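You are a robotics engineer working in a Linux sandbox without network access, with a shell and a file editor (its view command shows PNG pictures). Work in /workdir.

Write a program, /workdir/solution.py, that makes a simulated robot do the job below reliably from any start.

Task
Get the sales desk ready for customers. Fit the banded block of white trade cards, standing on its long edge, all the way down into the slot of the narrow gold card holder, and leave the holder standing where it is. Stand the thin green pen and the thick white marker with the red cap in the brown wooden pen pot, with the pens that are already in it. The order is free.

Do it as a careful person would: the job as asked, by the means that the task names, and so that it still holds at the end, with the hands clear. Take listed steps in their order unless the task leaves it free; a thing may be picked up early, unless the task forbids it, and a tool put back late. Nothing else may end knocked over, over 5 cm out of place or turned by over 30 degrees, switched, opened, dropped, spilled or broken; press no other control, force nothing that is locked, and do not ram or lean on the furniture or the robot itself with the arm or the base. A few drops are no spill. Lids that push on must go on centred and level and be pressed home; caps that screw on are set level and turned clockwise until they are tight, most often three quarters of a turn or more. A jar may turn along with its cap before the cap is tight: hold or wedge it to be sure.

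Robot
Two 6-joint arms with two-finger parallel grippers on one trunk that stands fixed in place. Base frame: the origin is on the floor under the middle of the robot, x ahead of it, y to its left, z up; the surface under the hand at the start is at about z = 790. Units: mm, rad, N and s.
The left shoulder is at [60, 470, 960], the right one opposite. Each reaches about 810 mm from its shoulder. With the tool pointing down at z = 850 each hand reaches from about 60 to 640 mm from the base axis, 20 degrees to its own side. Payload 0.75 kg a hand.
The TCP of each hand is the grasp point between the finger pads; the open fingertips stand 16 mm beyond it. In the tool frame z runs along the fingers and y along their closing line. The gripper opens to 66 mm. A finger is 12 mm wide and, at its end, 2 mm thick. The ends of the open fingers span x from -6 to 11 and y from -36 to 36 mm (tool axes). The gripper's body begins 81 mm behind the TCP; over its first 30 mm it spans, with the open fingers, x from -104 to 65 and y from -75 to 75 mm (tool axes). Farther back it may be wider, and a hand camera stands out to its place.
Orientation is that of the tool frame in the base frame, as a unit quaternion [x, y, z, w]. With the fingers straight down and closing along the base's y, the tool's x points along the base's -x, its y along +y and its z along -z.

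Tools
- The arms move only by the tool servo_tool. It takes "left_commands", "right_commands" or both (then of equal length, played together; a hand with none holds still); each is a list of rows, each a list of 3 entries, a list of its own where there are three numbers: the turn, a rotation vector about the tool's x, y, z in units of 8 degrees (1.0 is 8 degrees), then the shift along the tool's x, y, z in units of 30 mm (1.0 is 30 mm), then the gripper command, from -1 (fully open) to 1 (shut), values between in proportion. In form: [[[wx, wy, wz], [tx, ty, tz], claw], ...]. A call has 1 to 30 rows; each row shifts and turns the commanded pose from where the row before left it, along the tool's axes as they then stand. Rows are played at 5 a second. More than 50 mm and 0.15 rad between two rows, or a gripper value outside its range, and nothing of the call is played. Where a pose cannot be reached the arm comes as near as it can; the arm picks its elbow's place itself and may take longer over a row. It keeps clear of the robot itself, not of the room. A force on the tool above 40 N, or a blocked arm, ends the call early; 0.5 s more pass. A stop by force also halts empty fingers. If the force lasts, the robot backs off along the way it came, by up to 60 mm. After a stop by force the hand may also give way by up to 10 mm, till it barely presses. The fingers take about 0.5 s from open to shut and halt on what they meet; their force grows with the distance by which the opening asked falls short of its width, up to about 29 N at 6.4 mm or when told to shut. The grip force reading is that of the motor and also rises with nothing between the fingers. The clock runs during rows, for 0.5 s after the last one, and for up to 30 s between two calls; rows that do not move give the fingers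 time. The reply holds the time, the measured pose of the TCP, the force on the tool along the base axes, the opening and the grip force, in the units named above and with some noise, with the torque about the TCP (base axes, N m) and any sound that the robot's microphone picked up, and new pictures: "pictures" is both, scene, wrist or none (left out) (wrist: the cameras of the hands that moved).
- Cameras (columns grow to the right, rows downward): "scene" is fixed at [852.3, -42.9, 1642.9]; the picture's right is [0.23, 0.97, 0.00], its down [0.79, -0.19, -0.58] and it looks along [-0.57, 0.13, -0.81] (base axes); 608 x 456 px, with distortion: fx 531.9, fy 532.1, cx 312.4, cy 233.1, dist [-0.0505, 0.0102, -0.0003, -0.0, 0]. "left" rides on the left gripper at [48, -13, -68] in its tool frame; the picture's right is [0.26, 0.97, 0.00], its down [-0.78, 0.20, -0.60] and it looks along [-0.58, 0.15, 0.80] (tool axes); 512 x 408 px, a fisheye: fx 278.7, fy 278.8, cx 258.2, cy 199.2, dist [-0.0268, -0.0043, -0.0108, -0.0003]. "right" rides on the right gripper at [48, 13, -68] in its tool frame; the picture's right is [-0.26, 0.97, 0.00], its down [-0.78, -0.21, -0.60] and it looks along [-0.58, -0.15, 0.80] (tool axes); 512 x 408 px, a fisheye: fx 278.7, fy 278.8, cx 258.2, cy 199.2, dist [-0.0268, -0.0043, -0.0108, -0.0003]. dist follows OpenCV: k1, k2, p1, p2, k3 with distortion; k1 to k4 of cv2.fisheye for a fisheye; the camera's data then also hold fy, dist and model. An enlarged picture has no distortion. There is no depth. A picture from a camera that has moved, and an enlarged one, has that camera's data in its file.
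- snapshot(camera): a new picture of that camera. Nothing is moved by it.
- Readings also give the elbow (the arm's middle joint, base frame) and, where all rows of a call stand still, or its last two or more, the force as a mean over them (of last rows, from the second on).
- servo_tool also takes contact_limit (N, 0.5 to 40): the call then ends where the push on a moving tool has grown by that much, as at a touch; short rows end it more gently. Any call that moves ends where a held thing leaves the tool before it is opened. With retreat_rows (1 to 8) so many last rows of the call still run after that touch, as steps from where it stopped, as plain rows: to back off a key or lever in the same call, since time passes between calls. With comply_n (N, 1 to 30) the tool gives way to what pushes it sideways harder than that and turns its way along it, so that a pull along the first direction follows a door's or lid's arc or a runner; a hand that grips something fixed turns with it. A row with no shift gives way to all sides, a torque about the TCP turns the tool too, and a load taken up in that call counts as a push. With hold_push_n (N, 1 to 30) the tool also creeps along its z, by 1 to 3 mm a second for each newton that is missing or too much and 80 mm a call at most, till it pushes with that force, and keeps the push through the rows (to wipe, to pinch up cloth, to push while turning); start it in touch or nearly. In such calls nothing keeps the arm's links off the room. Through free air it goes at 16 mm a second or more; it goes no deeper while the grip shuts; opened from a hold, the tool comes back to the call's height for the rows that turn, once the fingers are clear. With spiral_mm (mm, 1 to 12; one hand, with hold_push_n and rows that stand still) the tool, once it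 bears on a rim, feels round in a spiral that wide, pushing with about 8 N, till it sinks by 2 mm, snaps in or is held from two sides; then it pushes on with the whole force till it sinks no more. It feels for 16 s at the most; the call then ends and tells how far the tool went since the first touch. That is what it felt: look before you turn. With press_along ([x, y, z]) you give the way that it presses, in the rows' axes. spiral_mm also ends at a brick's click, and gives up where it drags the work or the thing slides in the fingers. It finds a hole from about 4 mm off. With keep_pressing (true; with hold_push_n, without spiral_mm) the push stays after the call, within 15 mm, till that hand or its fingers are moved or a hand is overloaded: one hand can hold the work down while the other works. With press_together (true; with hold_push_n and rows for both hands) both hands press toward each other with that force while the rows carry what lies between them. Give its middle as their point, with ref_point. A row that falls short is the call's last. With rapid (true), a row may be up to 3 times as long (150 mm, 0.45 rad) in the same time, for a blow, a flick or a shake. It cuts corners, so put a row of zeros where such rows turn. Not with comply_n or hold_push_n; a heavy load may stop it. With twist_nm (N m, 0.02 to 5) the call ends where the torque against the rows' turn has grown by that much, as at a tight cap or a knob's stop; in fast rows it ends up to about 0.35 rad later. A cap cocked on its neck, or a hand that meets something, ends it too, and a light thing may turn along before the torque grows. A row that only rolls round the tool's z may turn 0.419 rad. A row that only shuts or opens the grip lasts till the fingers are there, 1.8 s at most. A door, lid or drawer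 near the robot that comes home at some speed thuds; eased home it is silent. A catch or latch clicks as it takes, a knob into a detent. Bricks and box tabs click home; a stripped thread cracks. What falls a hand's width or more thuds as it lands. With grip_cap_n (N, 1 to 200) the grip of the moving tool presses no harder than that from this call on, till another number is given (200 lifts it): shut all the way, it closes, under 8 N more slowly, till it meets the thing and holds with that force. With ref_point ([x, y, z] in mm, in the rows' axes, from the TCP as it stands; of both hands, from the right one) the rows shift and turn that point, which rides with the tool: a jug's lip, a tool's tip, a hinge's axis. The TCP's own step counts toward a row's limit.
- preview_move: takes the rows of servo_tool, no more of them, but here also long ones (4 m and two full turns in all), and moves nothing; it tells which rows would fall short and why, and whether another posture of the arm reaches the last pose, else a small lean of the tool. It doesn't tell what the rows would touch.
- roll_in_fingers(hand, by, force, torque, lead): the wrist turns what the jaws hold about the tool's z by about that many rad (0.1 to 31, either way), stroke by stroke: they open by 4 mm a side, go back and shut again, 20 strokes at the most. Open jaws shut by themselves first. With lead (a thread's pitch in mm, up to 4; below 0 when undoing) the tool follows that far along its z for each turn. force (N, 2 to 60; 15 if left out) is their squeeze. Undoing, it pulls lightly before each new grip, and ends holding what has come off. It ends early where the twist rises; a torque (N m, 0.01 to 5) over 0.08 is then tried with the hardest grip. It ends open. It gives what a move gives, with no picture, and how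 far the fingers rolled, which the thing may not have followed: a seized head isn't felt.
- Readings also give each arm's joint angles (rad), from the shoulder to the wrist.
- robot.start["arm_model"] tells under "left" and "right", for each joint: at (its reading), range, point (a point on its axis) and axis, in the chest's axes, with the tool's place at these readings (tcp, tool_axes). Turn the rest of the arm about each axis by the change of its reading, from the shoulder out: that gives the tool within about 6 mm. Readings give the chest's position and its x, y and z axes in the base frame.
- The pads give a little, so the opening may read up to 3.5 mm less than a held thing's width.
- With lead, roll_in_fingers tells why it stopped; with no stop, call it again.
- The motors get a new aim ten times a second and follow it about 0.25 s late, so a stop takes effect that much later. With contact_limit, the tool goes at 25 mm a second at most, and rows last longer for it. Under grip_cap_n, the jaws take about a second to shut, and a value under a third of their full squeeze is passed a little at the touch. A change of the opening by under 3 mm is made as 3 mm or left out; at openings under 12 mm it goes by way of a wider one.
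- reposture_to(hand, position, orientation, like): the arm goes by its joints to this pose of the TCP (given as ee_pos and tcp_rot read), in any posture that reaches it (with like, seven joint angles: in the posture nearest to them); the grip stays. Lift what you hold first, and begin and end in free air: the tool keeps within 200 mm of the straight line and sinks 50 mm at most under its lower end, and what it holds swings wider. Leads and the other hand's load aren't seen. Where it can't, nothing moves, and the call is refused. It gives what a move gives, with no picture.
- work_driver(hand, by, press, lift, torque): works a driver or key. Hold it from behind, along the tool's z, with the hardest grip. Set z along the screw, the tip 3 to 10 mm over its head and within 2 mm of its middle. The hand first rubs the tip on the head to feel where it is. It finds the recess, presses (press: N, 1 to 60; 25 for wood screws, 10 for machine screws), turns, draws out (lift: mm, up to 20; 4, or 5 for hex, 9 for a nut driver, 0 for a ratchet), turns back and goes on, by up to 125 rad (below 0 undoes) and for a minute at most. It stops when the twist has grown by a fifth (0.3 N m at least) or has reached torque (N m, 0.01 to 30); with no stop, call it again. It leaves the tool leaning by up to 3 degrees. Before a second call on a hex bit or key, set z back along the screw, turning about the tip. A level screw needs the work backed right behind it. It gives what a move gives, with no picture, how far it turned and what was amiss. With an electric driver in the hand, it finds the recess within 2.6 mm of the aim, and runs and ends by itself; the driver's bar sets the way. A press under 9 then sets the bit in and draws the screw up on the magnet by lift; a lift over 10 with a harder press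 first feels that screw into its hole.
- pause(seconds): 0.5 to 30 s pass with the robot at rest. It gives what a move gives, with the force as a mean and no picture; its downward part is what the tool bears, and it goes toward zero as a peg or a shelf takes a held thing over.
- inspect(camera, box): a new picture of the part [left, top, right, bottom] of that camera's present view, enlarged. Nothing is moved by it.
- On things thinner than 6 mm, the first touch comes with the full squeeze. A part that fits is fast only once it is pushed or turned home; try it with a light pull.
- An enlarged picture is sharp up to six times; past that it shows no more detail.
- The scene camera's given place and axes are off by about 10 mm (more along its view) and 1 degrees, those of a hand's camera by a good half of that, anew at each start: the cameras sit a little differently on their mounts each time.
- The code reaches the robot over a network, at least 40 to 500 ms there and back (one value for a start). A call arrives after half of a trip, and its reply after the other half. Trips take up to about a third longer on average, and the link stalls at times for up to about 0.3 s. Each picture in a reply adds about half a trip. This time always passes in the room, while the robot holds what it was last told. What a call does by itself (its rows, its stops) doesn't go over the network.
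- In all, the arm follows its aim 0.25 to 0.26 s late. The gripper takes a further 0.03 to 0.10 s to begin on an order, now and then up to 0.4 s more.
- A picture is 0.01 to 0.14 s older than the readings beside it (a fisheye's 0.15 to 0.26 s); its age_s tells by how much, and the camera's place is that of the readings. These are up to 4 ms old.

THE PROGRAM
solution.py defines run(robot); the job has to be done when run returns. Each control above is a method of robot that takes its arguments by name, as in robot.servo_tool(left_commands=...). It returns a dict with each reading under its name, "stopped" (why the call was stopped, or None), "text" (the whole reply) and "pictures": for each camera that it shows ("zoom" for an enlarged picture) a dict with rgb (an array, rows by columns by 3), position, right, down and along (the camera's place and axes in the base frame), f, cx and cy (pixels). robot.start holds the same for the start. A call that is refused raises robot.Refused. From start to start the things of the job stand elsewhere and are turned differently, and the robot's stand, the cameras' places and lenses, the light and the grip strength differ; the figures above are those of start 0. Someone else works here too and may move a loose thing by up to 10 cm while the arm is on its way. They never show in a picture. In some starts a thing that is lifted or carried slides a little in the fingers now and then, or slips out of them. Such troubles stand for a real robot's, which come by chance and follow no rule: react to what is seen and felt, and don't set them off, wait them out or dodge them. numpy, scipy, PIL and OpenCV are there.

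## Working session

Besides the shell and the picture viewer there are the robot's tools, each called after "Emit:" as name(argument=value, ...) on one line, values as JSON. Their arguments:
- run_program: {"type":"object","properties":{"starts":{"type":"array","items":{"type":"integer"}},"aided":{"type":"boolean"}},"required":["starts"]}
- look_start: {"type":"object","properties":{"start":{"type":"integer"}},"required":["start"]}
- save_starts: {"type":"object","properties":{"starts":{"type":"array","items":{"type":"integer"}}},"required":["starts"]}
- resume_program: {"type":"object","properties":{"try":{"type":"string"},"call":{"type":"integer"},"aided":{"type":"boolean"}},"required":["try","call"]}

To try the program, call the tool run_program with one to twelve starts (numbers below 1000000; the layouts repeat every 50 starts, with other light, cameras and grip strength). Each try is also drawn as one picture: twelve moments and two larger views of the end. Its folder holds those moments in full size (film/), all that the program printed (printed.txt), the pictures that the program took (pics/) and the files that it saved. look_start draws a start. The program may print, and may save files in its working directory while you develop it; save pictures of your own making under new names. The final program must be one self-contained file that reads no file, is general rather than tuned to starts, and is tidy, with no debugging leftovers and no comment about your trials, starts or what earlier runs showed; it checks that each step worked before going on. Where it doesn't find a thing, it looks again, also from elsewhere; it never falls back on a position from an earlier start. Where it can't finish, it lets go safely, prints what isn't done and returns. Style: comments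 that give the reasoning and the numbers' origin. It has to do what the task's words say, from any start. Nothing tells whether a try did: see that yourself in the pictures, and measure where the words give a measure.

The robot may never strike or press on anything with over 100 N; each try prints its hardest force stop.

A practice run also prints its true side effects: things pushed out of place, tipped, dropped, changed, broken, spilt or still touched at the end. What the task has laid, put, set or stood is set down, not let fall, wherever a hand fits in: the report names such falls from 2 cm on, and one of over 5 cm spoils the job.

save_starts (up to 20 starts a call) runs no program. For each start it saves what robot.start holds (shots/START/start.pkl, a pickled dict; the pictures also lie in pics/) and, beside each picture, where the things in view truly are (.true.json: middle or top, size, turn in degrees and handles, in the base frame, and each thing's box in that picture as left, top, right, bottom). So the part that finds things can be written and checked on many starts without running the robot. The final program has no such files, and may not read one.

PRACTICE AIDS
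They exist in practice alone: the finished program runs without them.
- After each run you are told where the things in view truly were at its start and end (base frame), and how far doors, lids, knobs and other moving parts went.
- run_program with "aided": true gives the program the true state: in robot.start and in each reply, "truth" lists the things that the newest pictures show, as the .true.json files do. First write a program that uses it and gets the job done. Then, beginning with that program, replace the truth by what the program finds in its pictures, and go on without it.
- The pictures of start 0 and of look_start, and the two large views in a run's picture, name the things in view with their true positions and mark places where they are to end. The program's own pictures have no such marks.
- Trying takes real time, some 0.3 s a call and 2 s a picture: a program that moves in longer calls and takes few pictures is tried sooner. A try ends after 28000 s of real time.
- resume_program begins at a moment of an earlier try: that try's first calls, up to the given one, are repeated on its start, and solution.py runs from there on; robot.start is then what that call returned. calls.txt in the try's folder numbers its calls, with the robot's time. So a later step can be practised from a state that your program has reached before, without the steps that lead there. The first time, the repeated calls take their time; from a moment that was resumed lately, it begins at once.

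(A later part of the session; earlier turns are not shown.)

```bash
cd /workdir && cat src/60_planner.py
```

```text
# ---------------------------------------------------------------------------------------------------
# Clearances, routes, grasps and places
# ---------------------------------------------------------------------------------------------------

DESK_MIDDLE = np.array([480.0, 0.0, DESK])  # of the part that both hands reach
FAR = 40.0  # clearances aren't worked out beyond this
FOREARM_BALLS = grid((60, 130, 200), [0], [0], [50])

# A box with rounded edges. With `ring`, its x is the distance from a circle of that radius: a tube.
# A loose one may be nudged aside if there is no other way.
Obstacle = namedtuple("Obstacle", "pose half rounding ring loose", defaults=(0, 0, False))
# Poses to choose from, each with a cost. Grasps are poses of the tool in the thing's frame.
Options = namedtuple("Options", "poses costs")
# The tool's pose at the touch, the height from which it comes down, and the posture up there.
Move = namedtuple("Move", "cost side tool height posture")
Plan = namedtuple("Plan", "cost pick grasp width put last")


def block_obstacle(pose, corners):
    low, high = corners.min(0), corners.max(0)
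    return Obstacle(pose @ shift(*(low + high) / 2), (high - low) / 2)


def along(point, direction):
    """The pose at a point whose x axis has that direction."""
    x, y, z = direction.T
    return shift(*point.T) @ turn("z", np.arctan2(y, x)) @ turn("y", -np.arctan2(z, np.hypot(x, y)))


def rod_obstacle(a, b, radius, loose=False):
    return Obstacle(along((a + b) / 2, b - a), np.array([np.linalg.norm(b - a) / 2, 0, 0]), radius, 0, loose)


def clearance(poses, balls, obstacles, above=lambda z: z - DESK):
    """For each pose, the least distance of the balls that it carries from the obstacles and from the desk."""
    result = np.empty(len(poses))
    for first in range(0, len(poses), 2000):
        points = apply(poses[first:first + 2000].astype(np.float32), balls[:, :3].astype(np.float32))
        gaps = np.minimum(above(points[..., 2] - balls[:, 3]), FAR)
        x, y, z = np.moveaxis(points, -1, 0).copy()
        for pose, half, rounding, ring, loose in obstacles:
            size = abs(pose[:3, :3]) @ (half + [ring, ring, 0]) + rounding + FAR + balls[:, 3:]
            near = (abs(x - pose[0, 3]) < size[:, 0]) & (abs(y - pose[1, 3]) < size[:, 1])
            near = np.nonzero(near & (z < pose[2, 3] + size[:, 2]))
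            local = apply(inverse(pose), points[near])
            if ring:
                local[:, 0], local[:, 1] = np.hypot(local[:, 0], local[:, 1]) - ring, 0
            outside = abs(local) - half
            distance = np.linalg.norm(np.maximum(outside, 0), axis=1) + np.minimum(outside.max(1), 0)
            distance -= rounding + balls[near[1], 3]
            if loose:
                distance = 1.1 + 2 * np.logaddexp(0, (distance - 1.1) / 2)  # as tight as may be, but never shut
            gaps[near] = np.minimum(gaps[near], distance)
        result[first:first + 2000] = gaps.min(1)
    return result


def tightness(gaps):
    """The cost of a clearance. Things are placed to about 2 mm, so 9 mm are plenty and 1 mm is the least."""
    return np.where(gaps > 1, ramp(gaps, 9, 0) ** 2 * (15 + 2.5 / np.maximum(gaps - 1, 0.01)), np.inf)


def carried(pose, balls):
    return np.c_[apply(pose, balls[:, :3]), balls[:, 3]]


def find_route(arm, goal, balls, obstacles):
    """The shortest of some joint paths to a posture that is clear: straight, or raised and drawn in."""
    start, chain = arm.posture(), arm.chain
    # Leaning the shoulder back lifts the hand; bending the elbow with it draws the hand in.
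    lifts = [np.array([0, -back, bend * back, 0, 0, 0])
             for back, bend in itertools.product((0.1, 0.2, 0.35, 0.55, 0.8), (0, 0.5, 1))]
    routes = [[start, goal]] + [[start, (start + goal) / 2 + lift, goal] for lift in lifts]
    routes += [[start, start + a, goal + b, goal] for a, b in itertools.product([np.zeros(6), *lifts], repeat=2)]
    weights = np.array([1, 1, 0.7, 0.3, 0.3, 0.2])
    best, best_excess = None, -np.inf
    for route in sorted(routes, key=lambda r: np.linalg.norm(np.diff(r, axis=0) * weights, axis=1).sum()):
        if (np.array(route[1:]) < chain.low + 0.02).any() or (np.array(route[1:]) > chain.high - 0.02).any():
            continue
        tools = chain.tool(np.vstack([np.linspace(a, b, 4 + int(abs(b - a).max() / 0.03))
                                      for a, b in zip(route, route[1:])]))
        gaps = clearance(tools, balls, obstacles)
        gone = np.r_[0, np.cumsum(np.linalg.norm(np.diff(tools[:, :3, 3], axis=0), axis=1))]
        # At speed the hand is up to 20 mm off its path. Near its ends the path is as tight as they are.
        needed = np.minimum(25, np.minimum(gaps[0] + 0.15 * gone, gaps[-1] + 0.15 * (gone[-1] - gone)) - 2)
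        excess = (gaps - needed).min()
        if excess > best_excess:
            best, best_excess = route, excess
        if excess >= 0:
            break
    if best_excess < -10:
        raise Setback(f"no clear way for the {arm.side} arm")
    return best[1:]


def rate(chain, tools, height, balls, obstacles, backing=False):
    """Cost of coming straight down by `height` to each tool pose, and the posture at the top."""
    (_, low), (postures, high) = chain.solve(tools), chain.solve(shift(z=height) @ tools)
    both = np.maximum(low, high)
    costs, postures = both.min(1), postures[np.arange(len(tools)), both.argmin(1)]
    checks = [(shift(z=z), np.eye(4)) for z in np.linspace(0, height, 2 + int(height / 40))]
    checks += [(np.eye(4), shift(z=-z)) for z in (20, 45) if backing]
    # The elbow is up, so the forearm lies no lower than the line from the wrist to the shoulder.
    wrists = apply(tools, [0, 0, -chain.hand])
    worst = tightness(clearance(along(wrists, chain.shoulder - wrists), FOREARM_BALLS, obstacles))
    for before, after in checks:
        open_ = np.isfinite(costs + worst)
        # The fingertips are meant to reach the desk: there they count as clear, 2 mm lower as stuck.
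        gaps = clearance(before @ tools[open_] @ after, balls, obstacles, lambda z: 9 + 4 * (z - DESK))
        worst[open_] = np.maximum(worst[open_], tightness(gaps))
    return costs + worst, postures


def pinch(point, tilt, flip, depth):
    """The tool pose, closing along y, whose fingertips reach `depth` past a point; tilt 0 is from above.

    The middle of the fingertips lies 3 mm along the tool's x.
    """
    return shift(*point) @ turn("y", tilt) @ turn("z", flip) @ turn("x", np.pi) @ shift(-3, 0, depth - 16)


class Kind:
    """How one sort of thing lies, is gripped and is put in its place."""

    name = home = None
    rests = ()  # its poses on a level surface, those that are closest to its goal first
    height = entry = None  # from how high it is lowered into its place, and where it is about to enter
    balls = None

    def grasps(self, rest):
        """Options for a thing that lies in `rest`, and the width that they grip."""
        raise NotImplementedError

    def places(self, home, obstacles):
        """Options for the pose in which it is let go in the thing at `home`."""
        raise NotImplementedError

    def settled(self, pose):
        """Where it comes to rest from this pose, both in the frame of the thing that it goes into."""
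        raise NotImplementedError

    def is_seated(self, pose):
        """Is this pose, in the frame of the thing that it goes into, all the way in?"""
        raise NotImplementedError

    def nearest_rest(self, pose):
        return max(self.rests, key=lambda rest: rest[2, :3] @ pose[2, :3])

    def laid(self, pose, height):
        """The pose in which it ends up on a level surface at that height."""
        rest = self.nearest_rest(pose)
        plane = pose @ inverse(rest)
        return shift(z=height) @ planar(*pose[:2, 3], np.arctan2(plane[1, 0], plane[0, 0])) @ rest


class Cards(Kind):
    name, home = "cards", "holder"
    # On a long edge, on an end and on a face; either way up.
    rests = [shift(z=height) @ turn(axis, angle * DEG) for height, axis, angle in (
        (27, "x", 0), (27, "x", 180), (45, "y", 90), (45, "y", -90), (10, "x", 90), (10, "x", -90))]
    height, entry = HOLDER_TOP + 12, HOLDER_TOP + 4
    balls = np.c_[np.vstack([grid((-45, 45), (-10, 10), np.linspace(-27, 27, 10)),
                             grid(np.linspace(-30, 30, 5), (-10, 10), (-27, 0, 27))]), np.zeros(70)]

    def grasps(self, rest):
        """A toppled block is stood on an end and then on its edge, each time by a hand tilted half way."""
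        up, level = rest[2, :3].round(), inverse(rest) @ shift(*rest[:3, 3])
        halfway = np.array([35, 45, 55]) * DEG
        tilts = around(60, 10) * DEG if up[2] else up[0] * halfway if up[0] else np.r_[halfway, -halfway]
        poses, costs = [], []
        for tilt, flip in itertools.product(tilts, (0, np.pi)):
            # A tilted hand grips toward the end on its own side, so that its body clears the block.
            if up[1]:
                poses.append(level @ pinch((24 * np.sign(tilt), 0, 0), tilt, flip, 3))
                costs.append(0)
            elif up[0]:
                poses.append(pinch((32 * np.sin(tilt), 0, 17), tilt, flip, 5))
                costs.append(0)
            else:
                # The fingers reach 15 mm down the faces, which keeps them 12 mm above the holder's low walls,
                # or only 10 mm where they have to stay above its plate.
                poses += [level @ pinch((35 * np.sin(tilt), 0, z), tilt, flip, 5) for z in (17, 22)]
                costs += [2 * (tilt / (45 * DEG)) ** 2 + extra for extra in (0, 3)]
        return Options(np.array(poses), np.array(costs)), 54.0 if up[1] else 20.0

    def places(self, home, obstacles):
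        # Out at the end of an arm's reach, the block has to go in leaning; let go, it rights itself.
        lean, way, drop, over, flip = grid(np.arange(0, 25, 3) * DEG, (-1, 1), (0, 7, 13, 18), (0, np.pi), (0, np.pi)).T
        height = HOLDER_FLOOR + drop + 27 * np.cos(lean) + 10 * np.sin(lean)
        # From the block's middle, across the slot: to the bottom edge behind, and to the face at the wall's top.
        edge = 10 * np.cos(lean) + 27 * np.sin(lean)
        face = 10 / np.cos(lean) + (np.where(way > 0, HOLDER_TOP, HOLDER_RIM) - height).clip(0) * np.tan(lean)
        # The edge could catch on its wall, while the face would only brush the other one.
        free = 2 * HOLDER_SLOT - edge - face
        margin = np.maximum(free / 2, np.minimum(free + 1, 4.5))
        poses = shift(0, way * (margin + edge - HOLDER_SLOT), height) @ turn("x", over - way * lean) @ turn("z", flip)
        costs = tightness(margin) + lean / (4 * DEG) + 0.5 * drop
        return Options(home @ poses[np.isfinite(costs)], costs[np.isfinite(costs)])

    def settled(self, pose):
        return self.laid(pose, HOLDER_FLOOR)

    def is_seated(self, pose):
        # Caught on the rim, it would stand 27 mm higher at one end or at both.
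        ends = apply(pose, [[-45, 0, 0], [45, 0, 0]])
        return (abs(ends - [0, 0, HOLDER_FLOOR + 27]) < [62, 15, 13]).all() and abs(pose[2, 2]) > 0.9


class Pen(Kind):
    """A round thing with its length along x. `ends` are (x, cost) of the grips that let it hang down."""

    home = "pot"
    height, entry = 162.0, POT_RIM + 5  # the former lifts the foot 15 mm over the tops of the pens in the pot

    def __init__(self, name, radius, ends):
        self.name, self.radius, self.ends, self.rests = name, radius, ends, [shift(z=radius)]
        self.length = 2 * SHAPES[name].high[0]
        spots = np.linspace(-1, 1, 17) * (self.length / 2 - radius)
        self.balls = np.c_[spots, np.zeros((17, 2)), np.full(17, radius)]

    def grasps(self, rest):
        poses, costs = [], []
        for (x, cost), tilt, flip in itertools.product([*self.ends, (0, 0)], around(45, 15) * DEG, (0, np.pi)):
            # The lower corner of the 10 mm wide fingertips stops half a millimetre over the desk.
            depth = (self.radius - 0.5 - 5 * abs(np.sin(tilt))) / np.cos(tilt)
            poses.append(pinch((x, 0, 0), tilt, flip, depth))
            costs.append(cost + 1.5 * (tilt / (45 * DEG)) ** 2 + 3 * ramp(depth, 4, 1))
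        return Options(np.array(poses), np.array(costs)), 2 * self.radius

    def places(self, home, obstacles):
        # The foot comes down 21 mm from the middle: 10 mm or more inside the rim, outside the other pens' feet.
        # Leaning out to within 4 mm of the rim, the thing stays on its side of the pot once it is let go.
        lean = np.arctan2(POT_INSIDE - self.radius - 4 - 21, POT_RIM - POT_FLOOR)
        drop, end, azimuth = grid((4, 13), (-1, 1), circle(5)).T
        poses = (home @ turn("z", azimuth) @ shift(21, 0, POT_FLOOR + drop) @ turn("y", lean)
                 @ shift(z=self.length / 2) @ turn("y", end * np.pi / 2))
        costs = 0.3 * drop
        for z in np.linspace(0, self.height, 7):
            costs += tightness(clearance(shift(z=z) @ poses, self.balls, obstacles, lambda z: z)) * (0.05 if z else 1)
        # The best of every four neighbours is kept. There the hand may face any way.
        keep = np.arange(0, len(costs), 4) + costs.reshape(-1, 4).argmin(1)
        rolls = turn("x", circle(10))
        return Options((poses[keep, None] @ rolls).reshape(-1, 4, 4), np.repeat(costs[keep], len(rolls)))

    def settled(self, pose):
        return shift(z=POT_FLOOR + self.length / 2 - pose[2, 3]) @ pose

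    def is_seated(self, pose):
        return np.hypot(*pose[:2, 3]) < POT_OUTSIDE and pose[2, 3] < POT_FLOOR + self.length / 2 + 18


KINDS = (Cards(), Pen("marker", 8.7, ((-57, 0), (55, 0.5))), Pen("pen", 5.0, ((-51, 0), (47, 3))))
PICK_HEIGHT = 45.0
PICK_ROOM, RELEASE_ROOM = 20.0, 7.0  # by how much the fingers open wider than the thing
ANY_TILT = (0, 8, -8, 16, -16, 30, -30, 50, -50)
RELAY_COST = 7.0  # a stop on the desk counts as much as passing something at 3 mm
DEAD_END_COST = 60.0  # for a stop from which one more move doesn't get the thing home: the last choice


class Planner:
    """Finds the cheapest way to bring one thing home, with stops on the desk to change the grasp."""

    def __init__(self, kind, chains, obstacles, home, free_spots, snags):
        self.kind, self.chains, self.obstacles, self.free_spots, self.snags = kind, chains, obstacles, free_spots, snags
        self.known_stations = {}
        poses, costs = kind.places(home, obstacles)
        self.places = Options(poses, costs - np.nan_to_num(costs.min()))

    def best(self, side, options, grasp, height, gap, backing=False):
        """The best move of a hand with this grasp to one of the thing's poses in `options`."""
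        tools = options.poses @ grasp
        usable = (tools[:, 2, 2] < -0.3) & np.isfinite(options.costs)  # the fingers have to point downward
        if not usable.any():
            return Move(np.inf, side, None, height, None)
        costs, postures = rate(self.chains[side], tools[usable], height, hand_balls(min(gap, OPEN)), self.obstacles,
                               backing)
        costs = costs + options.costs[usable]
        for snag in self.snags:
            # Within 20 mm or 13 degrees of a pose that has failed, the same is likely to happen again.
            costs += 6 * (np.linalg.norm((tools[usable] - snag) * [60, 60, 60, 1], axis=(1, 2)) < 20)
        return Move(costs.min(), side, tools[usable][costs.argmin()], height, postures[costs.argmin()])

    def homing(self, side, grasp, width):
        return self.best(side, self.places, grasp, self.kind.height, width + RELEASE_ROOM / 2, True)

    def stations(self, rest):
        """Poses on the bare desk, each with the cost of bringing the thing home from there."""
        spots, costs = self.free_spots
        yaws = circle(15)
        poses = (shift(*spots.T, DESK)[:, None] @ turn("z", yaws) @ rest).reshape(-1, 4, 4)
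        room = clearance(poses, self.kind.balls, self.obstacles, lambda z: z)
        costs = np.repeat(costs, len(yaws)) + 3 * ramp(room, FAR, 20) + RELAY_COST
        poses, costs = poses[room > 20], costs[room > 20]
        grasps, width = self.kind.grasps(rest)
        onward = DEAD_END_COST + 0.03 * np.linalg.norm(poses[:, :3, 3] - DESK_MIDDLE, axis=1)
        for side in SIDES:
            homing = grasps.costs + [self.homing(side, grasp, width).cost for grasp in grasps.poses]
            for g in np.argsort(homing)[:min(8, np.isfinite(homing).sum())]:
                picking, _ = rate(self.chains[side], poses @ grasps.poses[g], PICK_HEIGHT,
                                  hand_balls(min(width + PICK_ROOM, OPEN)), self.obstacles)
                onward = np.minimum(onward, picking + homing[g])
        # The best ones may all be out of the first hand's reach, so a sample of the others stays too.
        order = np.argsort(costs + onward)
        keep = np.r_[order[:400], order[400::5]]
        return Options(poses[keep], (costs + onward)[keep])

    def stop(self, side, grasp, width, tilts=(0,)):
        """The best move to a station, in the first way of resting that this grasp allows.

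        A thing that has turned in the fingers may have to come down tilted, with one end first.
        """
        index = int(np.argmax([(rest @ grasp)[2, 2] < -0.5 for rest in self.kind.rests]))
        if index not in self.known_stations:
            self.known_stations[index] = self.stations(self.kind.rests[index])
        poses, costs = self.known_stations[index]
        for tilt in tilts:
            tipped = twist([*grasp[:3, 1] * tilt * DEG, 0, 0, 0])
            lift = -apply(self.kind.rests[index] @ tipped, SHAPES[self.kind.name].corners)[:, 2].min()
            options = Options(shift(z=lift * bool(tilt)) @ poses @ tipped, costs + abs(tilt))
            move = self.best(side, options, grasp, PICK_HEIGHT, width + PICK_ROOM)
            if np.isfinite(move.cost):
                break
        return move

    def onward(self, side, grasp, width, tilts):
        """The best move of a hand that holds the thing so, and whether that brings it home."""
        homing = self.homing(side, grasp, width)
        stop = self.stop(side, grasp, width, tilts) if tilts and homing.cost > RELAY_COST else homing
        return (stop, False) if stop.cost < homing.cost else (homing, True)

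    def pick(self, pose):
        """The best pick of the thing at `pose`, with the move that is to follow."""
        rest = self.kind.nearest_rest(pose)
        grasps, width = self.kind.grasps(rest)
        # A hand that leans sideways reaches farther. The thing turns to match the fingers as they shut.
        leans, opening = around(20, 5) * DEG, min(width + PICK_ROOM, OPEN)
        picks = []
        for side, (grasp, cost) in itertools.product(SIDES, zip(*grasps)):
            axis = np.cross(grasp[:3, 1], rest[2, :3])
            poses = np.array([pose @ twist([*axis * lean, 0, 0, 0]) for lean in leans])
            # Its lower finger has to stay above the desk, while the tips must still pass the thing's middle.
            tips = apply(poses @ grasp, grid((-2, 8), (-opening / 2, opening / 2), [16]))[..., 2] - DESK
            lifts = (0.5 - tips.min(1)).clip(0)
            shallow = (lifts > 1) * (tips.mean(1) + lifts > rest[2, 3] - 1.5)
            costs = np.where(shallow, np.inf, cost + abs(leans) / (2.5 * DEG) + lifts)
            move = self.best(side, Options(shift(z=lifts) @ poses, costs), grasp, PICK_HEIGHT, opening)
            if np.isfinite(move.cost):
                picks.append((move, grasp))
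        best = Plan(np.inf, None, None, None, None, None)
        for relay in (False, True):
            for move, grasp in sorted(picks, key=lambda each: each[0].cost):
                # A way with a stop has two more moves, which seldom cost less than 9 with the last one.
                if move.cost + relay * (RELAY_COST + 9) < best.cost:
                    put, last = self.onward(move.side, grasp, width, (0,) * relay)
                    if move.cost + put.cost < best.cost:
                        best = Plan(move.cost + put.cost, move, grasp, width, put, last)
        if not np.isfinite(best.cost):
            raise Setback(f"no hand can bring the {self.kind.name} to the {self.kind.home}")
        return best
```

```bash
cd /workdir && cat src/80_job.py
```

```text
# ---------------------------------------------------------------------------------------------------
# The job
# ---------------------------------------------------------------------------------------------------

# Where an idle hand waits and watches: on its own side, over everything on the desk, short of the monitor.
WAITING = {"left": (290, 360, 1040), "right": (290, -360, 1040)}
CAMERAS = ("scene", *SIDES)


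class Job:
    def __init__(self, robot):
        self.rig = Rig(robot)
        self.scout, self.survey, self.arms = Scout(self.rig), self.rig.survey, self.rig.arms
        self.things = self.scout.things
        self.random = np.random.default_rng(0)
        self.misses = Counter()  # how often each thing has been searched for in vain
        self.widths = {}  # across which each thing was last gripped
        self.seats = {}  # the pose of each thing that has been put home, in the frame of its home
        self.verified = set()  # those of them that a camera has shown there

    # Getting about

    def load(self, side):
        return next((kind for kind in KINDS if self.things[kind.name].hand() == side), None)

    def obstacles(self, side, careful):
        """All that a hand has to keep off: the other arm too and, if careful, the height of any lost thing."""
        other = self.arms[OTHER[side]]
        _, _, elbow, _, wrist, _, tool = other.chain.frames(other.posture())
        obstacles = self.scout.obstacles() + [rod_obstacle(*apply(tool, [[-15, 0, -70], [-15, 0, -130]]), 100),
                                              rod_obstacle(wrist[:3, 3], elbow[:3, 3], 60)]
        heights = [160 if name == "pot" else 60 for name, thing in self.things.items() if not thing.frame]
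        if careful and heights:
            obstacles.append(block_obstacle(shift(z=DESK), box((0, 900), (-900, 900), (0, max(heights)))))
        return obstacles

    def go(self, side, posture, careful=True):
        arm, load = self.arms[side], self.load(side)
        balls = hand_balls(arm.gap())
        if load:
            balls = np.vstack([balls, carried(self.survey.local(self.things[load.name].frame), load.balls)])
        if abs(arm.posture() - posture).max() > 3 * DEG:
            arm.travel(find_route(arm, posture, balls, self.obstacles(side, careful)))

    def mount(self, side):
        return self.survey.local(self.rig.cameras[side])

    def wait(self, side, target=DESK_MIDDLE):
        """Take a hand to its waiting place, with `target` in the part of its view that the fingers leave."""
        arm = self.arms[side]
        yaw, pitch = grid(around(120, 5) * DEG, np.arange(0, 70, 5) * DEG).T
        tools = shift(*WAITING[side]) @ turn("z", yaw) @ turn("y", np.pi - pitch)
        postures, costs = arm.chain.solve(tools)
        sights = unit(apply(inverse(tools @ self.mount(side)), target))
        costs = 0.05 * costs[:, 0] + np.linalg.norm(sights - unit(np.array([0, -0.25, 1])), axis=1)
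        if abs(arm.posture() - postures[costs.argmin(), 0]).max() > 8 * DEG:
            self.go(side, postures[costs.argmin(), 0])
        if arm.claw > -1 and not self.load(side):
            arm.grip(OPEN)

    def viewpoints(self, side, target, nearest, farthest):
        """Random clear postures from which a hand's camera has a point in the free part of its view."""
        count, uniform = 1500, self.random.uniform
        tools = (turn("z", uniform(-np.pi, np.pi, count)) @ turn("y", np.pi + uniform(-0.7, 1.0, count))
                 @ turn("x", uniform(-0.5, 0.5, count)))
        sights = unit(np.c_[uniform(-0.2, 0.2, count), uniform(-0.45, -0.05, count), np.ones(count)])
        sights = apply(self.mount(side), sights * uniform(nearest, farthest, (count, 1)))
        tools[:, :3, 3] = target - np.einsum("nij,nj->ni", tools[:, :3, :3], sights)
        postures, costs = self.arms[side].chain.solve(tools)
        keep = (costs[:, 0] < 2) & (abs(postures[:, 0, 3]) < 1.3) & (tools[:, 2, 3] > DESK + 105)
        gaps = clearance(tools[keep], hand_balls(OPEN) + [0, 0, 0, 15], self.obstacles(side, True))
        return postures[keep, 0][gaps > 35][:80]

    # Surveying

    def study(self, thing, sides, farthest, worth):
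        """Measure a thing from the posture of these hands that is worth the most, if any is worth anything."""
        self.find(thing)
        target = apply(self.scout.pose(thing.name), thing.shape.middle)
        best, best_worth = None, 0
        for side in sides:
            arm = self.arms[side]
            for posture in self.viewpoints(side, target, 150 + thing.shape.radius / 2, farthest):
                stances = {**self.rig.stances(), side: Stance(posture - arm.error(), arm.play)}
                value = worth(side, stances) * self.scout.exposed(side, thing, stances)[0] ** 3
                value /= 4 + np.linalg.norm(posture - arm.posture())
                if value > best_worth:
                    best, best_worth = (side, posture), value
        if best is None:
            return None
        side, posture = best
        self.wait(OTHER[side])
        self.go(side, posture)
        result = self.scout.measure(thing, side)
        if result is False and not self.scout.measure(thing, "scene"):
            thing.frame = None
        return bool(result)

    def calibrate(self, side):
        """Learn an arm's errors from four views of the holder, those that the survey is least sure about."""
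        holder, seen = self.things["holder"], 0

        def doubt(side, stances):
            return np.linalg.norm(self.survey.expect(self.rig.cameras[side], holder.frame, stances)[1][3:])

        self.wait(OTHER[side])
        for _ in range(7):
            if seen < 4 and self.study(holder, [side], 330, doubt):
                seen += 1
                if self.things["cards"].frame:
                    self.scout.measure(self.things["cards"], side)

    def study_pot(self):
        """Look into the pot from all sides that promise to show 12 degrees or more of a gap between its pens."""
        def gain(side, stances):
            return max(self.scout.pot_doubts @ self.scout.against_desk(side, stances) - 4, 0)

        for _ in range(4):
            if self.study(self.things["pot"], SIDES, 520, gain) is None:
                break

    def find(self, thing):
        """Search for a lost thing: with the fixed camera, from the waiting places, then from close by."""
        if thing.frame:
            return
        for side in SIDES:
            self.wait(side)
        if self.scout.search(thing, CAMERAS):
            return
        # After two tours of the desk in vain, a third won't show anything new.
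        for y, x in itertools.product((250, 60, -130, -330), (400, 570)) if self.misses[thing.name] < 2 else ():
            side = "left" if y > 0 else "right"
            side = OTHER[side] if self.load(side) else side
            self.wait(OTHER[side])
            postures = self.viewpoints(side, np.array([x, y, DESK]), 280, 380)
            if len(postures):
                self.go(side, postures[abs(postures - self.arms[side].posture()).sum(1).argmin()])
                if self.scout.search(thing, [side]):
                    return
        self.misses[thing.name] += 1
        raise Setback(f"can't find the {thing.name}")

    def confirm(self, thing, sources):
        """Measure a thing with these cameras. If it has been moved, they search for it."""
        results = [self.scout.measure(thing, source) for source in sources]
        return any(results) or False in results and self.scout.search(thing, sources)

    def prepare(self):
        """Find the things, and learn the errors of each arm by looking at the holder from many sides."""
        for thing in self.things.values():
            self.scout.hunt(thing, self.rig.first_views["scene"], thing.rests[:1])
        for side in SIDES:
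            self.wait(side)
        self.scout.wide_views += [self.rig.snapshot(side) for side in SIDES]
        for side in SIDES:
            self.scout.measure_fingers(side)
        self.scout.find_monitor()
        for name in ("pot", "holder"):
            self.find(self.things[name])
        for side in SIDES:
            self.calibrate(side)
            self.scout.find_monitor()

    # Picking and putting

    def planner(self, kind):
        self.find(self.things[kind.home])
        return Planner(kind, self.survey.chains, self.scout.obstacles(kind.name), self.scout.pose(kind.home),
                       self.scout.free_spots(), self.rig.snags)

    def pick(self, kind):
        thing = self.things[kind.name]
        # Someone may have moved a thing since it was last seen.
        for other in self.things.values():
            if other.frame and other.name not in self.seats:
                self.confirm(other, ["scene"])
        for name in ("holder", "pot"):
            self.find(self.things[name])
        if kind.home == "pot":
            self.study_pot()
        for _ in range(4):
            self.find(thing)
            before = self.scout.pose(kind.name)
            plan = self.planner(kind).pick(before)
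            side, arm = plan.pick.side, self.arms[plan.pick.side]
            self.wait(OTHER[side], self.scout.pose(kind.home)[:3, 3] if plan.last else plan.put.tool[:3, 3])
            self.go(side, plan.pick.posture, careful=False)
            if not (self.confirm(thing, [side]) or thing.frame and self.confirm(thing, ["scene", OTHER[side]])):
                thing.frame = None
                continue
            distance, angle = apart(before, self.scout.pose(kind.name))
            if distance < 10 and angle < 6 * DEG:
                break
        else:
            raise Setback(f"can't catch up with the {kind.name}")
        tool = self.scout.pose(kind.name) @ inverse(before) @ plan.pick.tool
        arm.grip(plan.width + PICK_ROOM)
        arm.settle(shift(z=PICK_HEIGHT - 8) @ tool, 4)
        arm.lower(tool)
        if arm.miss(tool) > 3.5 or arm.above(tool) < -3.5:
            arm.slide(shift(z=15) @ tool)
            arm.lower(tool)
        arm.relax()
        arm.grip(0)
        # The fingers centre the thing and square it to themselves; only its place between them is as it lay.
        offset = untwist(inverse(arm.pose()) @ self.scout.pose(kind.name) @ plan.grasp)
        self.widths[kind.name] = plan.width
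        self.take(thing, side, twist(offset * [0, 1, 0, 1, 0, 1]) @ inverse(plan.grasp))
        self.check_grip(thing)
        arm.slide(shift(z=PICK_HEIGHT) @ arm.pose())
        return plan

    def take(self, thing, side, pose):
        """From now on the thing rides on a hand, free to slide and turn between the fingertips."""
        self.scout.expect(thing, pose, turn("x", np.pi / 2) @ shift(-3, 0, -10) @ pose, 4, 3, side, loose=2)

    def is_gripped(self, thing):
        # The pads give, so the opening may read up to 3.5 mm less than the width.
        return -4.5 < self.arms[thing.hand()].gap() - self.widths[thing.name] < 3

    def check_grip(self, thing):
        if not self.is_gripped(thing):
            raise Setback(f"the fingers have lost the {thing.name}")

    def measure_held(self, thing):
        """The grasp as it is now: the thing may have slid since it was last seen."""
        self.check_grip(thing)
        side = thing.hand()
        self.take(thing, side, self.survey.local(thing.frame))
        if not any([self.scout.measure(thing, source) for source in (side, "scene", OTHER[side])]):
            raise Setback(f"can't see the {thing.name} in the fingers")
        return inverse(self.survey.local(thing.frame))

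    def put(self, kind, plan=None):
        """Bring the thing in the hand home, or to a stop on the way."""
        thing, home = self.things[kind.name], self.things[kind.home]
        side, width = thing.hand(), self.widths[kind.name]
        arm, grasp = self.arms[side], inverse(self.survey.local(thing.frame))
        move, last = (plan.put, plan.last) if plan else (None, None)
        for _ in range(4):
            if move is None:
                move, last = self.planner(kind).onward(side, grasp, width, ANY_TILT)
                if not np.isfinite(move.cost):
                    raise Setback(f"there is no place for the {kind.name}")
            base = self.scout.pose(kind.home) if last else np.eye(4)
            place = inverse(base) @ move.tool @ inverse(grasp)
            self.go(side, move.posture, careful=False)
            self.check_grip(thing)
            if last and not self.confirm(home, ["scene", OTHER[side]]):
                home.frame = None
                raise Setback(f"can't see the {kind.home}")
            grasp = self.measure_held(thing)
            base = self.scout.pose(kind.home) if last else base
            distance, angle = apart(move.tool, base @ place @ grasp)
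            if distance < 12 and angle < 5 * DEG:
                break
            move = None
        else:
            raise Setback(f"can't hold the {kind.name} steady")
        arm.settle(shift(z=move.height) @ base @ place @ grasp, 3)
        if last:
            # Just outside the opening, look once more.
            arm.lower(shift(z=kind.entry) @ base @ place @ grasp)
            grasp = self.measure_held(thing)
            base = self.scout.pose(kind.home)
            arm.settle(shift(z=kind.entry) @ base @ place @ grasp, 1.5)
        try:
            arm.lower(base @ place @ grasp)
        except Setback:
            # Held up with less than 2 cm to go, say by the foot of another pen, it may as well be let go.
            if not (last and kind.is_seated(inverse(base) @ self.scout.pose(kind.name))):
                raise
            arm.slide(shift(z=1) @ arm.pose())
        self.check_grip(thing)
        self.let_go(kind, last)

    def let_go(self, kind, at_home):
        thing = self.things[kind.name]
        arm, pose = self.arms[thing.hand()], self.scout.pose(kind.name)
        arm.relax()
        arm.grip(self.widths[kind.name] + (RELEASE_ROOM if at_home else PICK_ROOM))
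        if at_home:
            self.seats[kind.name] = inverse(self.scout.pose(kind.home)) @ pose
            self.expect_at_home(kind)
        else:
            self.scout.expect(thing, kind.laid(pose, DESK), kind.nearest_rest(pose), 5, 4)
        arm.slide(arm.pose() @ shift(z=-45))
        arm.slide(shift(z=30) @ arm.pose(), 10)

    # Checking

    def expect_at_home(self, kind, pose=None):
        pose = self.scout.pose(kind.home) @ (kind.settled(self.seats[kind.name]) if pose is None else pose)
        self.scout.expect(self.things[kind.name], pose, shift(*-pose[:3, 3]) @ pose, 3, 4, loose=10)

    def spot_at_home(self, kind):
        """Does a camera show the thing in its home, or caught on the rim?"""
        thing = self.things[kind.name]
        if kind.home == "pot":
            # Only an end sticks out, too little for an edge fit.
            self.expect_at_home(kind)
            glimpses = (self.scout.glimpse(thing, source, 21, 0.08) for source in CAMERAS)
            return any(glimpse and glimpse.quality > 0.4 for glimpse in glimpses)
        # The block may have stayed as it was let go, or sit on the rim with both ends or with one.
        seat, rise = kind.settled(self.seats[kind.name]), HOLDER_RIM - HOLDER_FLOOR
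        tipped = shift(*seat[:3, 3] + [0, 0, rise / 2]) @ turn("y", np.array([-1, 1]) * rise / 90) @ shift(*-seat[:3, 3])
        for pose in (seat, self.seats[kind.name], shift(z=rise) @ seat, *tipped @ seat):
            self.expect_at_home(kind, pose)
            if any([self.scout.measure(thing, source) for source in CAMERAS]):
                return True
        return False

    def check_home(self, kind):
        """Look whether a thing that was put home is there. If not, it is marked as still to be done."""
        if kind.name not in self.seats:
            return
        home = self.things[kind.home]
        self.verified.discard(kind.name)
        self.find(home)
        for side in SIDES:
            self.wait(side, apply(self.scout.pose(kind.home), home.shape.middle))
        if kind.home == "pot":
            self.scout.pot_doubts[:] = 1  # the pens in it may have shifted
        if not self.confirm(home, CAMERAS):
            home.frame = None
            self.find(home)
        if not (self.spot_at_home(kind) or self.scout.search(self.things[kind.name], CAMERAS)):
            self.expect_at_home(kind)  # it isn't anywhere else, so it will be hidden in there
        elif kind.is_seated(inverse(self.scout.pose(kind.home)) @ self.scout.pose(kind.name)):
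            self.verified.add(kind.name)
        else:
            del self.seats[kind.name]

    def note_loss(self, kind):
        """A thing has left the fingers. Right over its home it may well have dropped in: that is checked next."""
        pose, self.things[kind.name].frame = self.scout.pose(kind.name), None
        if self.things[kind.home].frame:
            pose = kind.settled(inverse(self.scout.pose(kind.home)) @ pose)
            if kind.is_seated(pose):
                self.seats[kind.name] = pose
                self.expect_at_home(kind)

    def recover(self):
        """After a setback: forget what has left the fingers, and lift the hands out of any tight place."""
        self.rig.call("pause", seconds=1.0)
        for side, arm in self.arms.items():
            load = self.load(side)
            if load and not self.is_gripped(self.things[load.name]):
                self.note_loss(load)
                load = None
            if not load and arm.claw > 0.9:
                arm.grip(max(arm.gap(), 15) + RELEASE_ROOM)
            lowest = self.scout.pose(load.name)[2, 3] - SHAPES[load.name].radius if load else arm.pose()[2, 3]
            pot = self.things["pot"].frame
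            in_pot = pot and np.linalg.norm((self.scout.pose("pot") - arm.pose())[:2, 3]) < 70
            if lowest < DESK + (160 if in_pot else 50):
                arm.slide(shift(z=DESK + (165 if in_pot else 60) - lowest) @ arm.pose())

    def attempt(self, step, *arguments):
        """Run a step. A setback is reported and recovered from, as far as that works."""
        try:
            step(*arguments)
            return True
        except Setback as setback:
            print(f"Setback: {setback}.")
        for _ in range(2):
            try:
                self.recover()
                break
            except Setback as setback:
                print(f"Setback while backing off: {setback}.")
        return False

    def advance(self, kind):
        """One move of a thing, toward its home or into it."""
        self.put(kind, None if self.things[kind.name].hand() else self.pick(kind))

    def set_aside(self, kind):
        """Put down what can't be brought home: on a free part of the desk, or else right where it is."""
        thing = self.things[kind.name]
        side, grasp = thing.hand(), inverse(self.survey.local(thing.frame))
        move = self.planner(kind).stop(side, grasp, self.widths[kind.name], ANY_TILT)
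        if np.isfinite(move.cost):
            self.go(side, move.posture, careful=False)
        arm = self.arms[side]
        lowest = apply(self.scout.pose(kind.name), thing.shape.corners)[:, 2].min()
        with suppress(Setback):  # if it is held up, it rests on something
            arm.lower(shift(z=DESK + 2 - lowest) @ arm.pose())
        self.let_go(kind, False)

    def work(self):
        any(self.attempt(self.prepare) for _ in range(3))
        # A second round redoes what has failed or what later work has undone.
        for _ in range(2):
            for kind in KINDS:
                for _ in range(8):
                    if kind.name not in self.seats:
                        self.attempt(self.advance, kind)
                        self.attempt(self.check_home, kind)
                if self.things[kind.name].hand():
                    self.attempt(self.set_aside, kind)
            for kind in KINDS[:-1]:
                self.attempt(self.check_home, kind)
            if len(self.seats) == len(KINDS):
                break
        for side in SIDES:
            self.attempt(self.wait, side)
        for kind in KINDS:
            state = "NOT" if kind.name not in self.seats else "seen" if kind.name in self.verified else "let go, unseen,"
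            print(f"The {kind.name}: {state} in the {kind.home}.")


def run(robot):
    Job(robot).work()
```

```bash
cd /workdir && cat src/10_geometry.py src/20_shapes.py
```

```text
"""Get the sales desk ready: cards into their holder, pen and marker into the pen pot.

The things are found by colour templates and then measured by fitting their edges. All measurements
go into one least-squares survey, which also yields the errors of the joint readings and of the camera
mounts, so that hands and things are known in one frame to a millimetre or two. Each thing is then
picked, measured again in the fingers, set down and checked. What one grasp can't bring to its place is
first put down where a better grasp, of either hand, can take it.

Units are mm and rad. A pose is a 4 x 4 matrix, in the base frame unless its name says otherwise.
"""
import itertools
from collections import Counter, namedtuple
from contextlib import suppress
from functools import cache

import cv2
import numpy as np
from scipy.linalg import block_diag
from scipy.ndimage import binary_fill_holes
from scipy.spatial import ConvexHull

DEG = np.pi / 180
DESK = 790.0  # height of the desk top, from the robot's description
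OPEN = 66.0  # the widest opening of the fingers
SIDES = ("left", "right")
OTHER = {"left": "right", "right": "left"}


class Setback(Exception):
    """A step didn't work. The thing it concerns is looked for again and the step is planned anew."""


# ---------------------------------------------------------------------------------------------------
# Poses. Most helpers also take stacks of them.
# ---------------------------------------------------------------------------------------------------

def shift(x=0.0, y=0.0, z=0.0):
    pose = np.zeros((*np.broadcast(x, y, z).shape, 4, 4)) + np.eye(4)
    pose[..., 0, 3], pose[..., 1, 3], pose[..., 2, 3] = x, y, z
    return pose


def turn(axis, angle):
    """The pose that turns about the x, y or z axis."""
    i, j = {"x": (1, 2), "y": (2, 0), "z": (0, 1)}[axis]
    pose = np.zeros((*np.shape(angle), 4, 4)) + np.eye(4)
    pose[..., i, i] = pose[..., j, j] = np.cos(angle)
    pose[..., j, i] = np.sin(angle)
    pose[..., i, j] = -pose[..., j, i]
    return pose


def twist(vector):
    """The pose made of a rotation vector and a shift."""
    pose = shift(*vector[3:])
    pose[:3, :3] = cv2.Rodrigues(np.asarray(vector[:3], float))[0]
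    return pose


def untwist(pose):
    return np.r_[cv2.Rodrigues(np.ascontiguousarray(pose[:3, :3]))[0].ravel(), pose[:3, 3]]


def adjoint(pose):
    """Maps a small twist in the pose's own frame to the same motion in the base frame."""
    x, y, z = pose[:3, 3]
    result = np.zeros((6, 6))
    result[:3, :3] = result[3:, 3:] = pose[:3, :3]
    result[3:, :3] = np.array([[0, -z, y], [z, 0, -x], [-y, x, 0]]) @ pose[:3, :3]
    return result


def inverse(pose):
    result = pose.copy()
    result[..., :3, :3] = np.swapaxes(pose[..., :3, :3], -1, -2)
    result[..., :3, 3] = -(result[..., :3, :3] @ pose[..., :3, 3:])[..., 0]
    return result


def apply(pose, points):
    points = np.asarray(points)
    origin = pose[..., :3, 3] if points.ndim == 1 else pose[..., None, :3, 3]
    return points @ np.swapaxes(pose[..., :3, :3], -1, -2) + origin


def planar(x, y, yaw):
    return shift(x, y) @ turn("z", yaw)


def apart(a, b):
    """Distance and angle between two poses."""
    step = untwist(inverse(a) @ b)
    return np.linalg.norm(step[3:]), np.linalg.norm(step[:3])


def line(a, b, step):
    """Poses from a (left out) to b, at most `step` mm and a matching angle apart."""
    whole = untwist(inverse(a) @ b)
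    count = int(max(np.linalg.norm(whole[3:]), 250 * np.linalg.norm(whole[:3])) / step) + 1
    return np.array([a @ twist(whole * (k + 1) / count) for k in range(count)])


def unit(vectors):
    return vectors / (np.linalg.norm(vectors, axis=-1, keepdims=True) + 1e-12)


def wrap(angle):
    return (angle + np.pi) % (2 * np.pi) - np.pi


def ramp(value, zero, one):
    return np.clip((value - zero) / (one - zero), 0, 1)


def from_quaternion(quaternion, position):
    v, w = np.array(quaternion[:3], float), quaternion[3]
    return twist(np.r_[unit(v) * 2 * np.arctan2(np.linalg.norm(v), w), position])


def to_quaternion(pose):
    vector = untwist(pose)[:3]
    half = np.linalg.norm(vector) / 2
    return [*(unit(vector) * np.sin(half)).tolist(), float(np.cos(half))]


def grid(*axes):
    return np.stack(np.meshgrid(*axes, indexing="ij"), -1).reshape(-1, len(axes)).astype(float)


def around(half_width, step):
    count = int(half_width / step + 1e-9)
    return np.arange(-count, count + 1) * step


def circle(step):
    return np.arange(0, 360, step) * DEG


class Chain:
    """Kinematics of one arm: base turn, shoulder, elbow, then a roll-pitch-roll wrist."""

    REAL = [0, 1, 3, 4, 5, 6]  # the third of the seven readings is a joint that doesn't move

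    def __init__(self, side, start):
        model = start["arm_model"][side]
        points = np.array(model["point"])
        self.sign = np.sign(model["axis"][0][2])  # the arms are mirror images
        self.shoulder = points[1] + start["chest position"]
        upper = points[3] - points[1]
        self.upper = np.linalg.norm(upper)
        self.bend = np.arctan2(np.hypot(*upper[:2]), upper[2]) - model["at"][1]
        self.fore = np.linalg.norm(points[5] - points[3])
        self.hand = np.linalg.norm(model["tcp"] - points[5])
        self.low, self.high = np.array(model["range"])[self.REAL].T

    def frames(self, joints):
        """Poses of the six joints and of the tool."""
        q = np.moveaxis(joints, -1, 0)
        base = shift(*self.shoulder) @ turn("z", self.sign * q[0])
        shoulder = base @ turn("y", q[1] + self.bend)
        elbow = shoulder @ shift(z=self.upper) @ turn("y", q[2] - self.bend)
        fore = elbow @ turn("z", self.sign * q[3])
        wrist = fore @ shift(z=self.fore) @ turn("y", q[4])
        roll = wrist @ turn("z", self.sign * q[5])
        return base, shoulder, elbow, fore, wrist, roll, roll @ shift(z=self.hand)

    def tool(self, joints):
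        return self.frames(joints)[-1]

    def screws(self, frames):
        """One column per joint: the twist of the hand for a unit turn of that joint."""
        return np.array([adjoint(frame)[:, 1] if joint in (1, 2, 4) else adjoint(frame)[:, 2] * self.sign
                         for joint, frame in enumerate(frames[:6])]).T

    def solve(self, poses):
        """The two elbow-up postures for each tool pose, and how awkward each is (inf where it can't be had)."""
        wrist = poses[..., :3, 3] - poses[..., :3, 2] * self.hand - self.shoulder
        reach = np.linalg.norm(wrist, axis=-1)
        heading = np.arctan2(wrist[..., 1], wrist[..., 0])
        slope = np.arctan2(np.hypot(wrist[..., 0], wrist[..., 1]), wrist[..., 2])
        excess = self.upper ** 2 - self.fore ** 2
        upper = slope - np.arccos(np.clip((reach ** 2 + excess) / (2 * self.upper * reach), -1, 1))
        fore = slope + np.arccos(np.clip((reach ** 2 - excess) / (2 * self.fore * reach), -1, 1))
        m = turn("y", -fore) @ turn("z", -heading) @ poses
        postures = np.stack([np.stack([self.sign * heading, upper - self.bend, fore - upper + self.bend,
                                       self.sign * np.arctan2(flip * m[..., 1, 2], flip * m[..., 0, 2]),
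                                       flip * np.arccos(np.clip(m[..., 2, 2], -1, 1)),
                                       self.sign * np.arctan2(flip * m[..., 2, 1], -flip * m[..., 2, 0])], -1)
                             for flip in (1, -1)], -2)
        # A stretched elbow, a straight wrist and a joint near its stop leave no room for corrections.
        spare = (self.upper + self.fore - reach)[..., None]
        room = np.minimum(postures - self.low, self.high - postures).min(-1)
        cost = 3 * ramp(spare, 35, 4) ** 2 + 8 * ramp(spare, 12, 2) ** 2 + 3 * ramp(room, 0.35, 0.05) ** 2
        cost += 5 * ramp(abs(postures[..., 4]), 0.5, 0.15) ** 2 + 0.35 * abs(postures[..., 3])
        return postures, np.where((spare > 2) & (room > 0.03), cost, np.inf)

    def nearest(self, pose, joints):
        postures, _ = self.solve(pose)
        return postures[abs(postures - joints).sum(1).argmin()]

    def loads(self, joints):
        """Rough gravity torque (N m) on each joint, from three lumps of under a kilogram each."""
        frames = self.frames(joints)
        screws, torques = self.screws(frames), np.zeros(6)
        for last, mass, point in ((1, 0.8, [0, 0, 0.7 * self.upper]), (2, 0.9, [0, 0, 0.5 * self.fore]),
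                                  (5, 0.9, [-15, 0, 0.45 * self.hand])):
            x, y, _ = apply(frames[last], point)
            torques[:last + 1] -= 9.81e-3 * mass * (screws[5] + screws[0] * y - screws[1] * x)[:last + 1]
        return torques


# ---------------------------------------------------------------------------------------------------
# Shapes. The sizes were measured on enlarged pictures of the things.
# ---------------------------------------------------------------------------------------------------

PAINTS = ("gold", "band", "white", "red", "green", "brown", "dark", "any", "desk")
PAINT = {name: index for index, name in enumerate(PAINTS)}
MISS = PAINT["desk"]  # a ray that misses a shape is expected to see the desk


def box(x, y, z):
    return grid(x, y, z)


def rod(axis, start, end, radius, end_radius=None, sides=12):
    """Corners of a cylinder or cone along the x or z axis."""
    angles = (np.arange(sides) + 0.5) * 2 * np.pi / sides
    ring = np.c_[np.cos(angles), np.sin(angles)] * 2 / (1 + np.cos(np.pi / sides))
    ends = ((start, radius), (end, end_radius or radius))
    corners = np.vstack([np.c_[ring * r, np.full(sides, at)] for at, r in ends])
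    return corners if axis == "z" else corners[:, [2, 0, 1]]


def finger(side, gap, depths):
    """Corners of a finger between two distances from its tip, which is 10 x 1.4 mm and 16 mm past the TCP."""
    corners = [(x, side * (gap / 2 + y), 16 - d) for d in depths
               for x in (-2 - 0.32 * d, 8 + 0.21 * d) for y in (0.3 + 0.076 * d, 1.7 + 0.4 * d)]
    return np.array(corners)


class Solid:
    """A union of painted convex parts that can be ray-cast."""

    def __init__(self, parts):
        self.parts, self.paints = parts, np.array([PAINT[paint] for _, paint in parts])
        self.hulls = [ConvexHull(corners) for corners, _ in parts]
        self.planes = [np.unique(hull.equations.round(5), axis=0) for hull in self.hulls]

    def cast(self, eye, points):
        """Rays from `eye` through `points`: depth of the first hit (1 = at the point), its paint and normal."""
        ways = points - eye
        depth, paint = np.full(len(ways), np.inf), np.full(len(ways), MISS)
        normal = np.zeros_like(ways)
        for planes, part_paint in zip(self.planes, self.paints):
            closing = ways @ planes[:, :3].T
            closing[closing == 0] = 1e-12
            crossing = -(planes[:, :3] @ eye + planes[:, 3]) / closing
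            entries = np.where(closing < 0, crossing, -np.inf)
            entry = entries.max(1)
            hit = (entry > 0) & (entry < np.where(closing > 0, crossing, np.inf).min(1)) & (entry < depth)
            depth[hit], paint[hit] = entry[hit], part_paint
            normal[hit] = planes[entries[hit].argmax(1), :3]
        return depth, paint, normal


class Shape(Solid):
    """A solid that can be looked for: it has colour templates and sample points on its edges."""

    def __init__(self, parts, key, halo, spacing=3.0, round_about=None):
        super().__init__(parts)
        self.key, self.round_about = PAINT[key], round_about  # the axis (0 to 2) that a round thing turns about
        self.corners = np.vstack([corners for corners, _ in parts])
        self.low, self.high = self.corners.min(0), self.corners.max(0)
        self.middle = (self.low + self.high) / 2
        self.radius = np.linalg.norm(self.corners - self.middle, axis=1).max()
        edges = [edge for hull in self.hulls for edge in self._edge_samples(hull, spacing)]
        self.edge_points, self.edge_ways, self.edge_faces = (np.array(column) for column in zip(*edges))

        # Template rays aim at points spread through each part and a halo around it.
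        random = np.random.default_rng(0)
        spans = [(corners.min(0) - halo, corners.max(0) + halo) for corners, _ in parts]
        shares = np.array([np.prod(np.sort(high - low)[1:]) ** 0.7 for low, high in spans])
        counts = (shares / shares.sum() * 520).astype(int)
        self.targets = np.vstack([random.uniform(*span, (count, 3)) for span, count in zip(spans, counts)])
        self.target_paints = np.repeat(self.paints, counts)
        self.templates = {}

    @staticmethod
    def _edge_samples(hull, spacing):
        samples = []
        for face, neighbours in enumerate(hull.neighbors):
            for corner, other in enumerate(neighbours):
                normals = hull.equations[[face, other], :3]
                if face < other and normals[0] @ normals[1] < 0.999:
                    a, b = hull.points[np.delete(hull.simplices[face], corner)]
                    count = max(1, int(np.linalg.norm(b - a) / spacing))
                    samples += [(a + (b - a) * (k + 0.5) / count, unit(b - a), normals) for k in range(count)]
        return samples

    def template(self, eye):
        """Points, colour-map layers and weights that score how well a picture shows the shape from `eye`."""
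        distance = np.linalg.norm(eye - self.middle)
        key = (*np.round((eye - self.middle) / distance * 9).astype(int), round(np.log(distance) * 5))
        if key not in self.templates:
            depth, paint, _ = self.cast(eye, self.targets)
            hit = paint != MISS
            points = eye + (self.targets - eye) * np.where(hit, depth, 1)[:, None]
            counts = np.bincount(paint, minlength=len(PAINTS))
            counts[[MISS, PAINT["any"]]] = 0
            # Each paint counts by the root of its area, so that a narrow band or cap still has a say.
            weights = np.where(counts > 0, np.maximum(counts, 4) ** -0.5, 0)[paint]
            weights /= max(weights.sum(), 1e-9)
            weights[~hit] = 1 / max((~hit).sum(), 1)
            self.templates[key] = points, np.where(hit, paint, self.target_paints + len(PAINTS)), weights
        return self.templates[key]

    def edges(self, eye):
        """Edge samples that show from `eye`: points, directions, sideways steps, paints on either side."""
        sight = self.edge_points - eye
        facing = np.einsum("nkj,nj->nk", self.edge_faces, sight)
        sharp = (self.edge_faces[:, 0] * self.edge_faces[:, 1]).sum(1) < 0.6
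        keep = (facing.prod(1) < 0) | (sharp & (facing.min(1) < 0))
        points, ways, sight = self.edge_points[keep], self.edge_ways[keep], sight[keep]
        distance = np.linalg.norm(sight, axis=1)
        across = unit(np.cross(ways, sight))
        (depth_a, paint_a, normal_a), (depth_b, paint_b, normal_b) = (
            self.cast(eye, points + across * step) for step in (-0.4, 0.4))
        uncovered = (self.cast(eye, points)[0] - 1) * distance > -0.2
        step = abs(np.minimum(depth_a, 9) - np.minimum(depth_b, 9)) * distance > 5
        real = (paint_a != paint_b) | step | ((normal_a * normal_b).sum(1) < 0.6)
        keep = uncovered & real & (np.minimum(paint_a, paint_b) < PAINT["any"])
        return points[keep], ways[keep], across[keep], np.c_[paint_a, paint_b][keep]


# The holder is an open box with a taller plate on its +y wall. Origin: the middle of its underside.
HOLDER_FLOOR, HOLDER_RIM, HOLDER_TOP = 3.0, 30.0, 54.5
HOLDER_SLOT = 17.6  # half its width
HOLDER_PARTS = [box((-52.5, 52.5), (-20, -17.8), (0, HOLDER_RIM)), box((-52.5, 52.5), (17.8, 20), (0, HOLDER_RIM)),
                box((-52.5, -50.3), (-20, 20), (0, HOLDER_RIM)), box((50.3, 52.5), (-20, 20), (0, HOLDER_RIM)),
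                box((-52, 52), (17.4, 20), (HOLDER_RIM, HOLDER_TOP)), box((-52.5, 52.5), (-20, 20), (0, HOLDER_FLOOR))]
# The pot's origin is the middle of its underside, too.
POT_FLOOR, POT_RIM, POT_INSIDE, POT_OUTSIDE = 6.0, 115.0, 40.0, 48.0
# The cards and the two pens have their origin in their middle and their length along x.
SHAPES = {
    "holder": Shape([(part, "gold") for part in HOLDER_PARTS], "gold", 6),
    "pot": Shape([(rod("z", 0, POT_RIM, 45.7, sides=24), "brown"), (rod("z", 0, 10, POT_OUTSIDE, sides=24), "brown"),
                  (rod("z", POT_RIM - 1, POT_RIM + 0.05, POT_INSIDE, sides=24), "any")], "brown", 7, 5, 2),
    "cards": Shape([(box((-45, 45), (-10, 10), (-27, 27)), "white"),
                    (box((-45.3, 45.3), (-10.3, 10.3), (-15.5, -7.5)), "band")], "white", 6),
    "pen": Shape([(rod("x", -71, -62, 1.8), "any"), (rod("x", -62, -59, 3.5, 5), "green"),
                  (rod("x", -59, 19.5, 5), "green"), (rod("x", 19.5, 53, 4.7), "dark"),
                  (rod("x", 53, 71, 3.7, 0.5), "any")], "green", 5, 3, 0),
    "marker": Shape([(rod("x", -67.5, -59, 8.5), "red"), (rod("x", -59, 19.5, 8.5), "white"),
                     (rod("x", 19.5, 22, 8.7), "any"), (rod("x", 22, 63, 9), "red"),
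                     (rod("x", 63, 67.5, 9, 7), "red")], "red", 6, 3, 0),
}
# The monitor's origin is under its middle; its screen faces -x.
MONITOR = Shape([(box((-18, 18), (-275, 275), (65, 410)), "dark"), (box((-80, 80), (-110, 110), (0, 35)), "dark")],
                "dark", 30, 20)
# Only the last 28 mm of the open fingers have so simple a shape.
FINGERS = Shape([(finger(side, OPEN, depths), paint) for side in (-1, 1)
                 for depths, paint in (((0, 28), "dark"), ((28, 40), "any"))], "dark", 4, 1.0)
```

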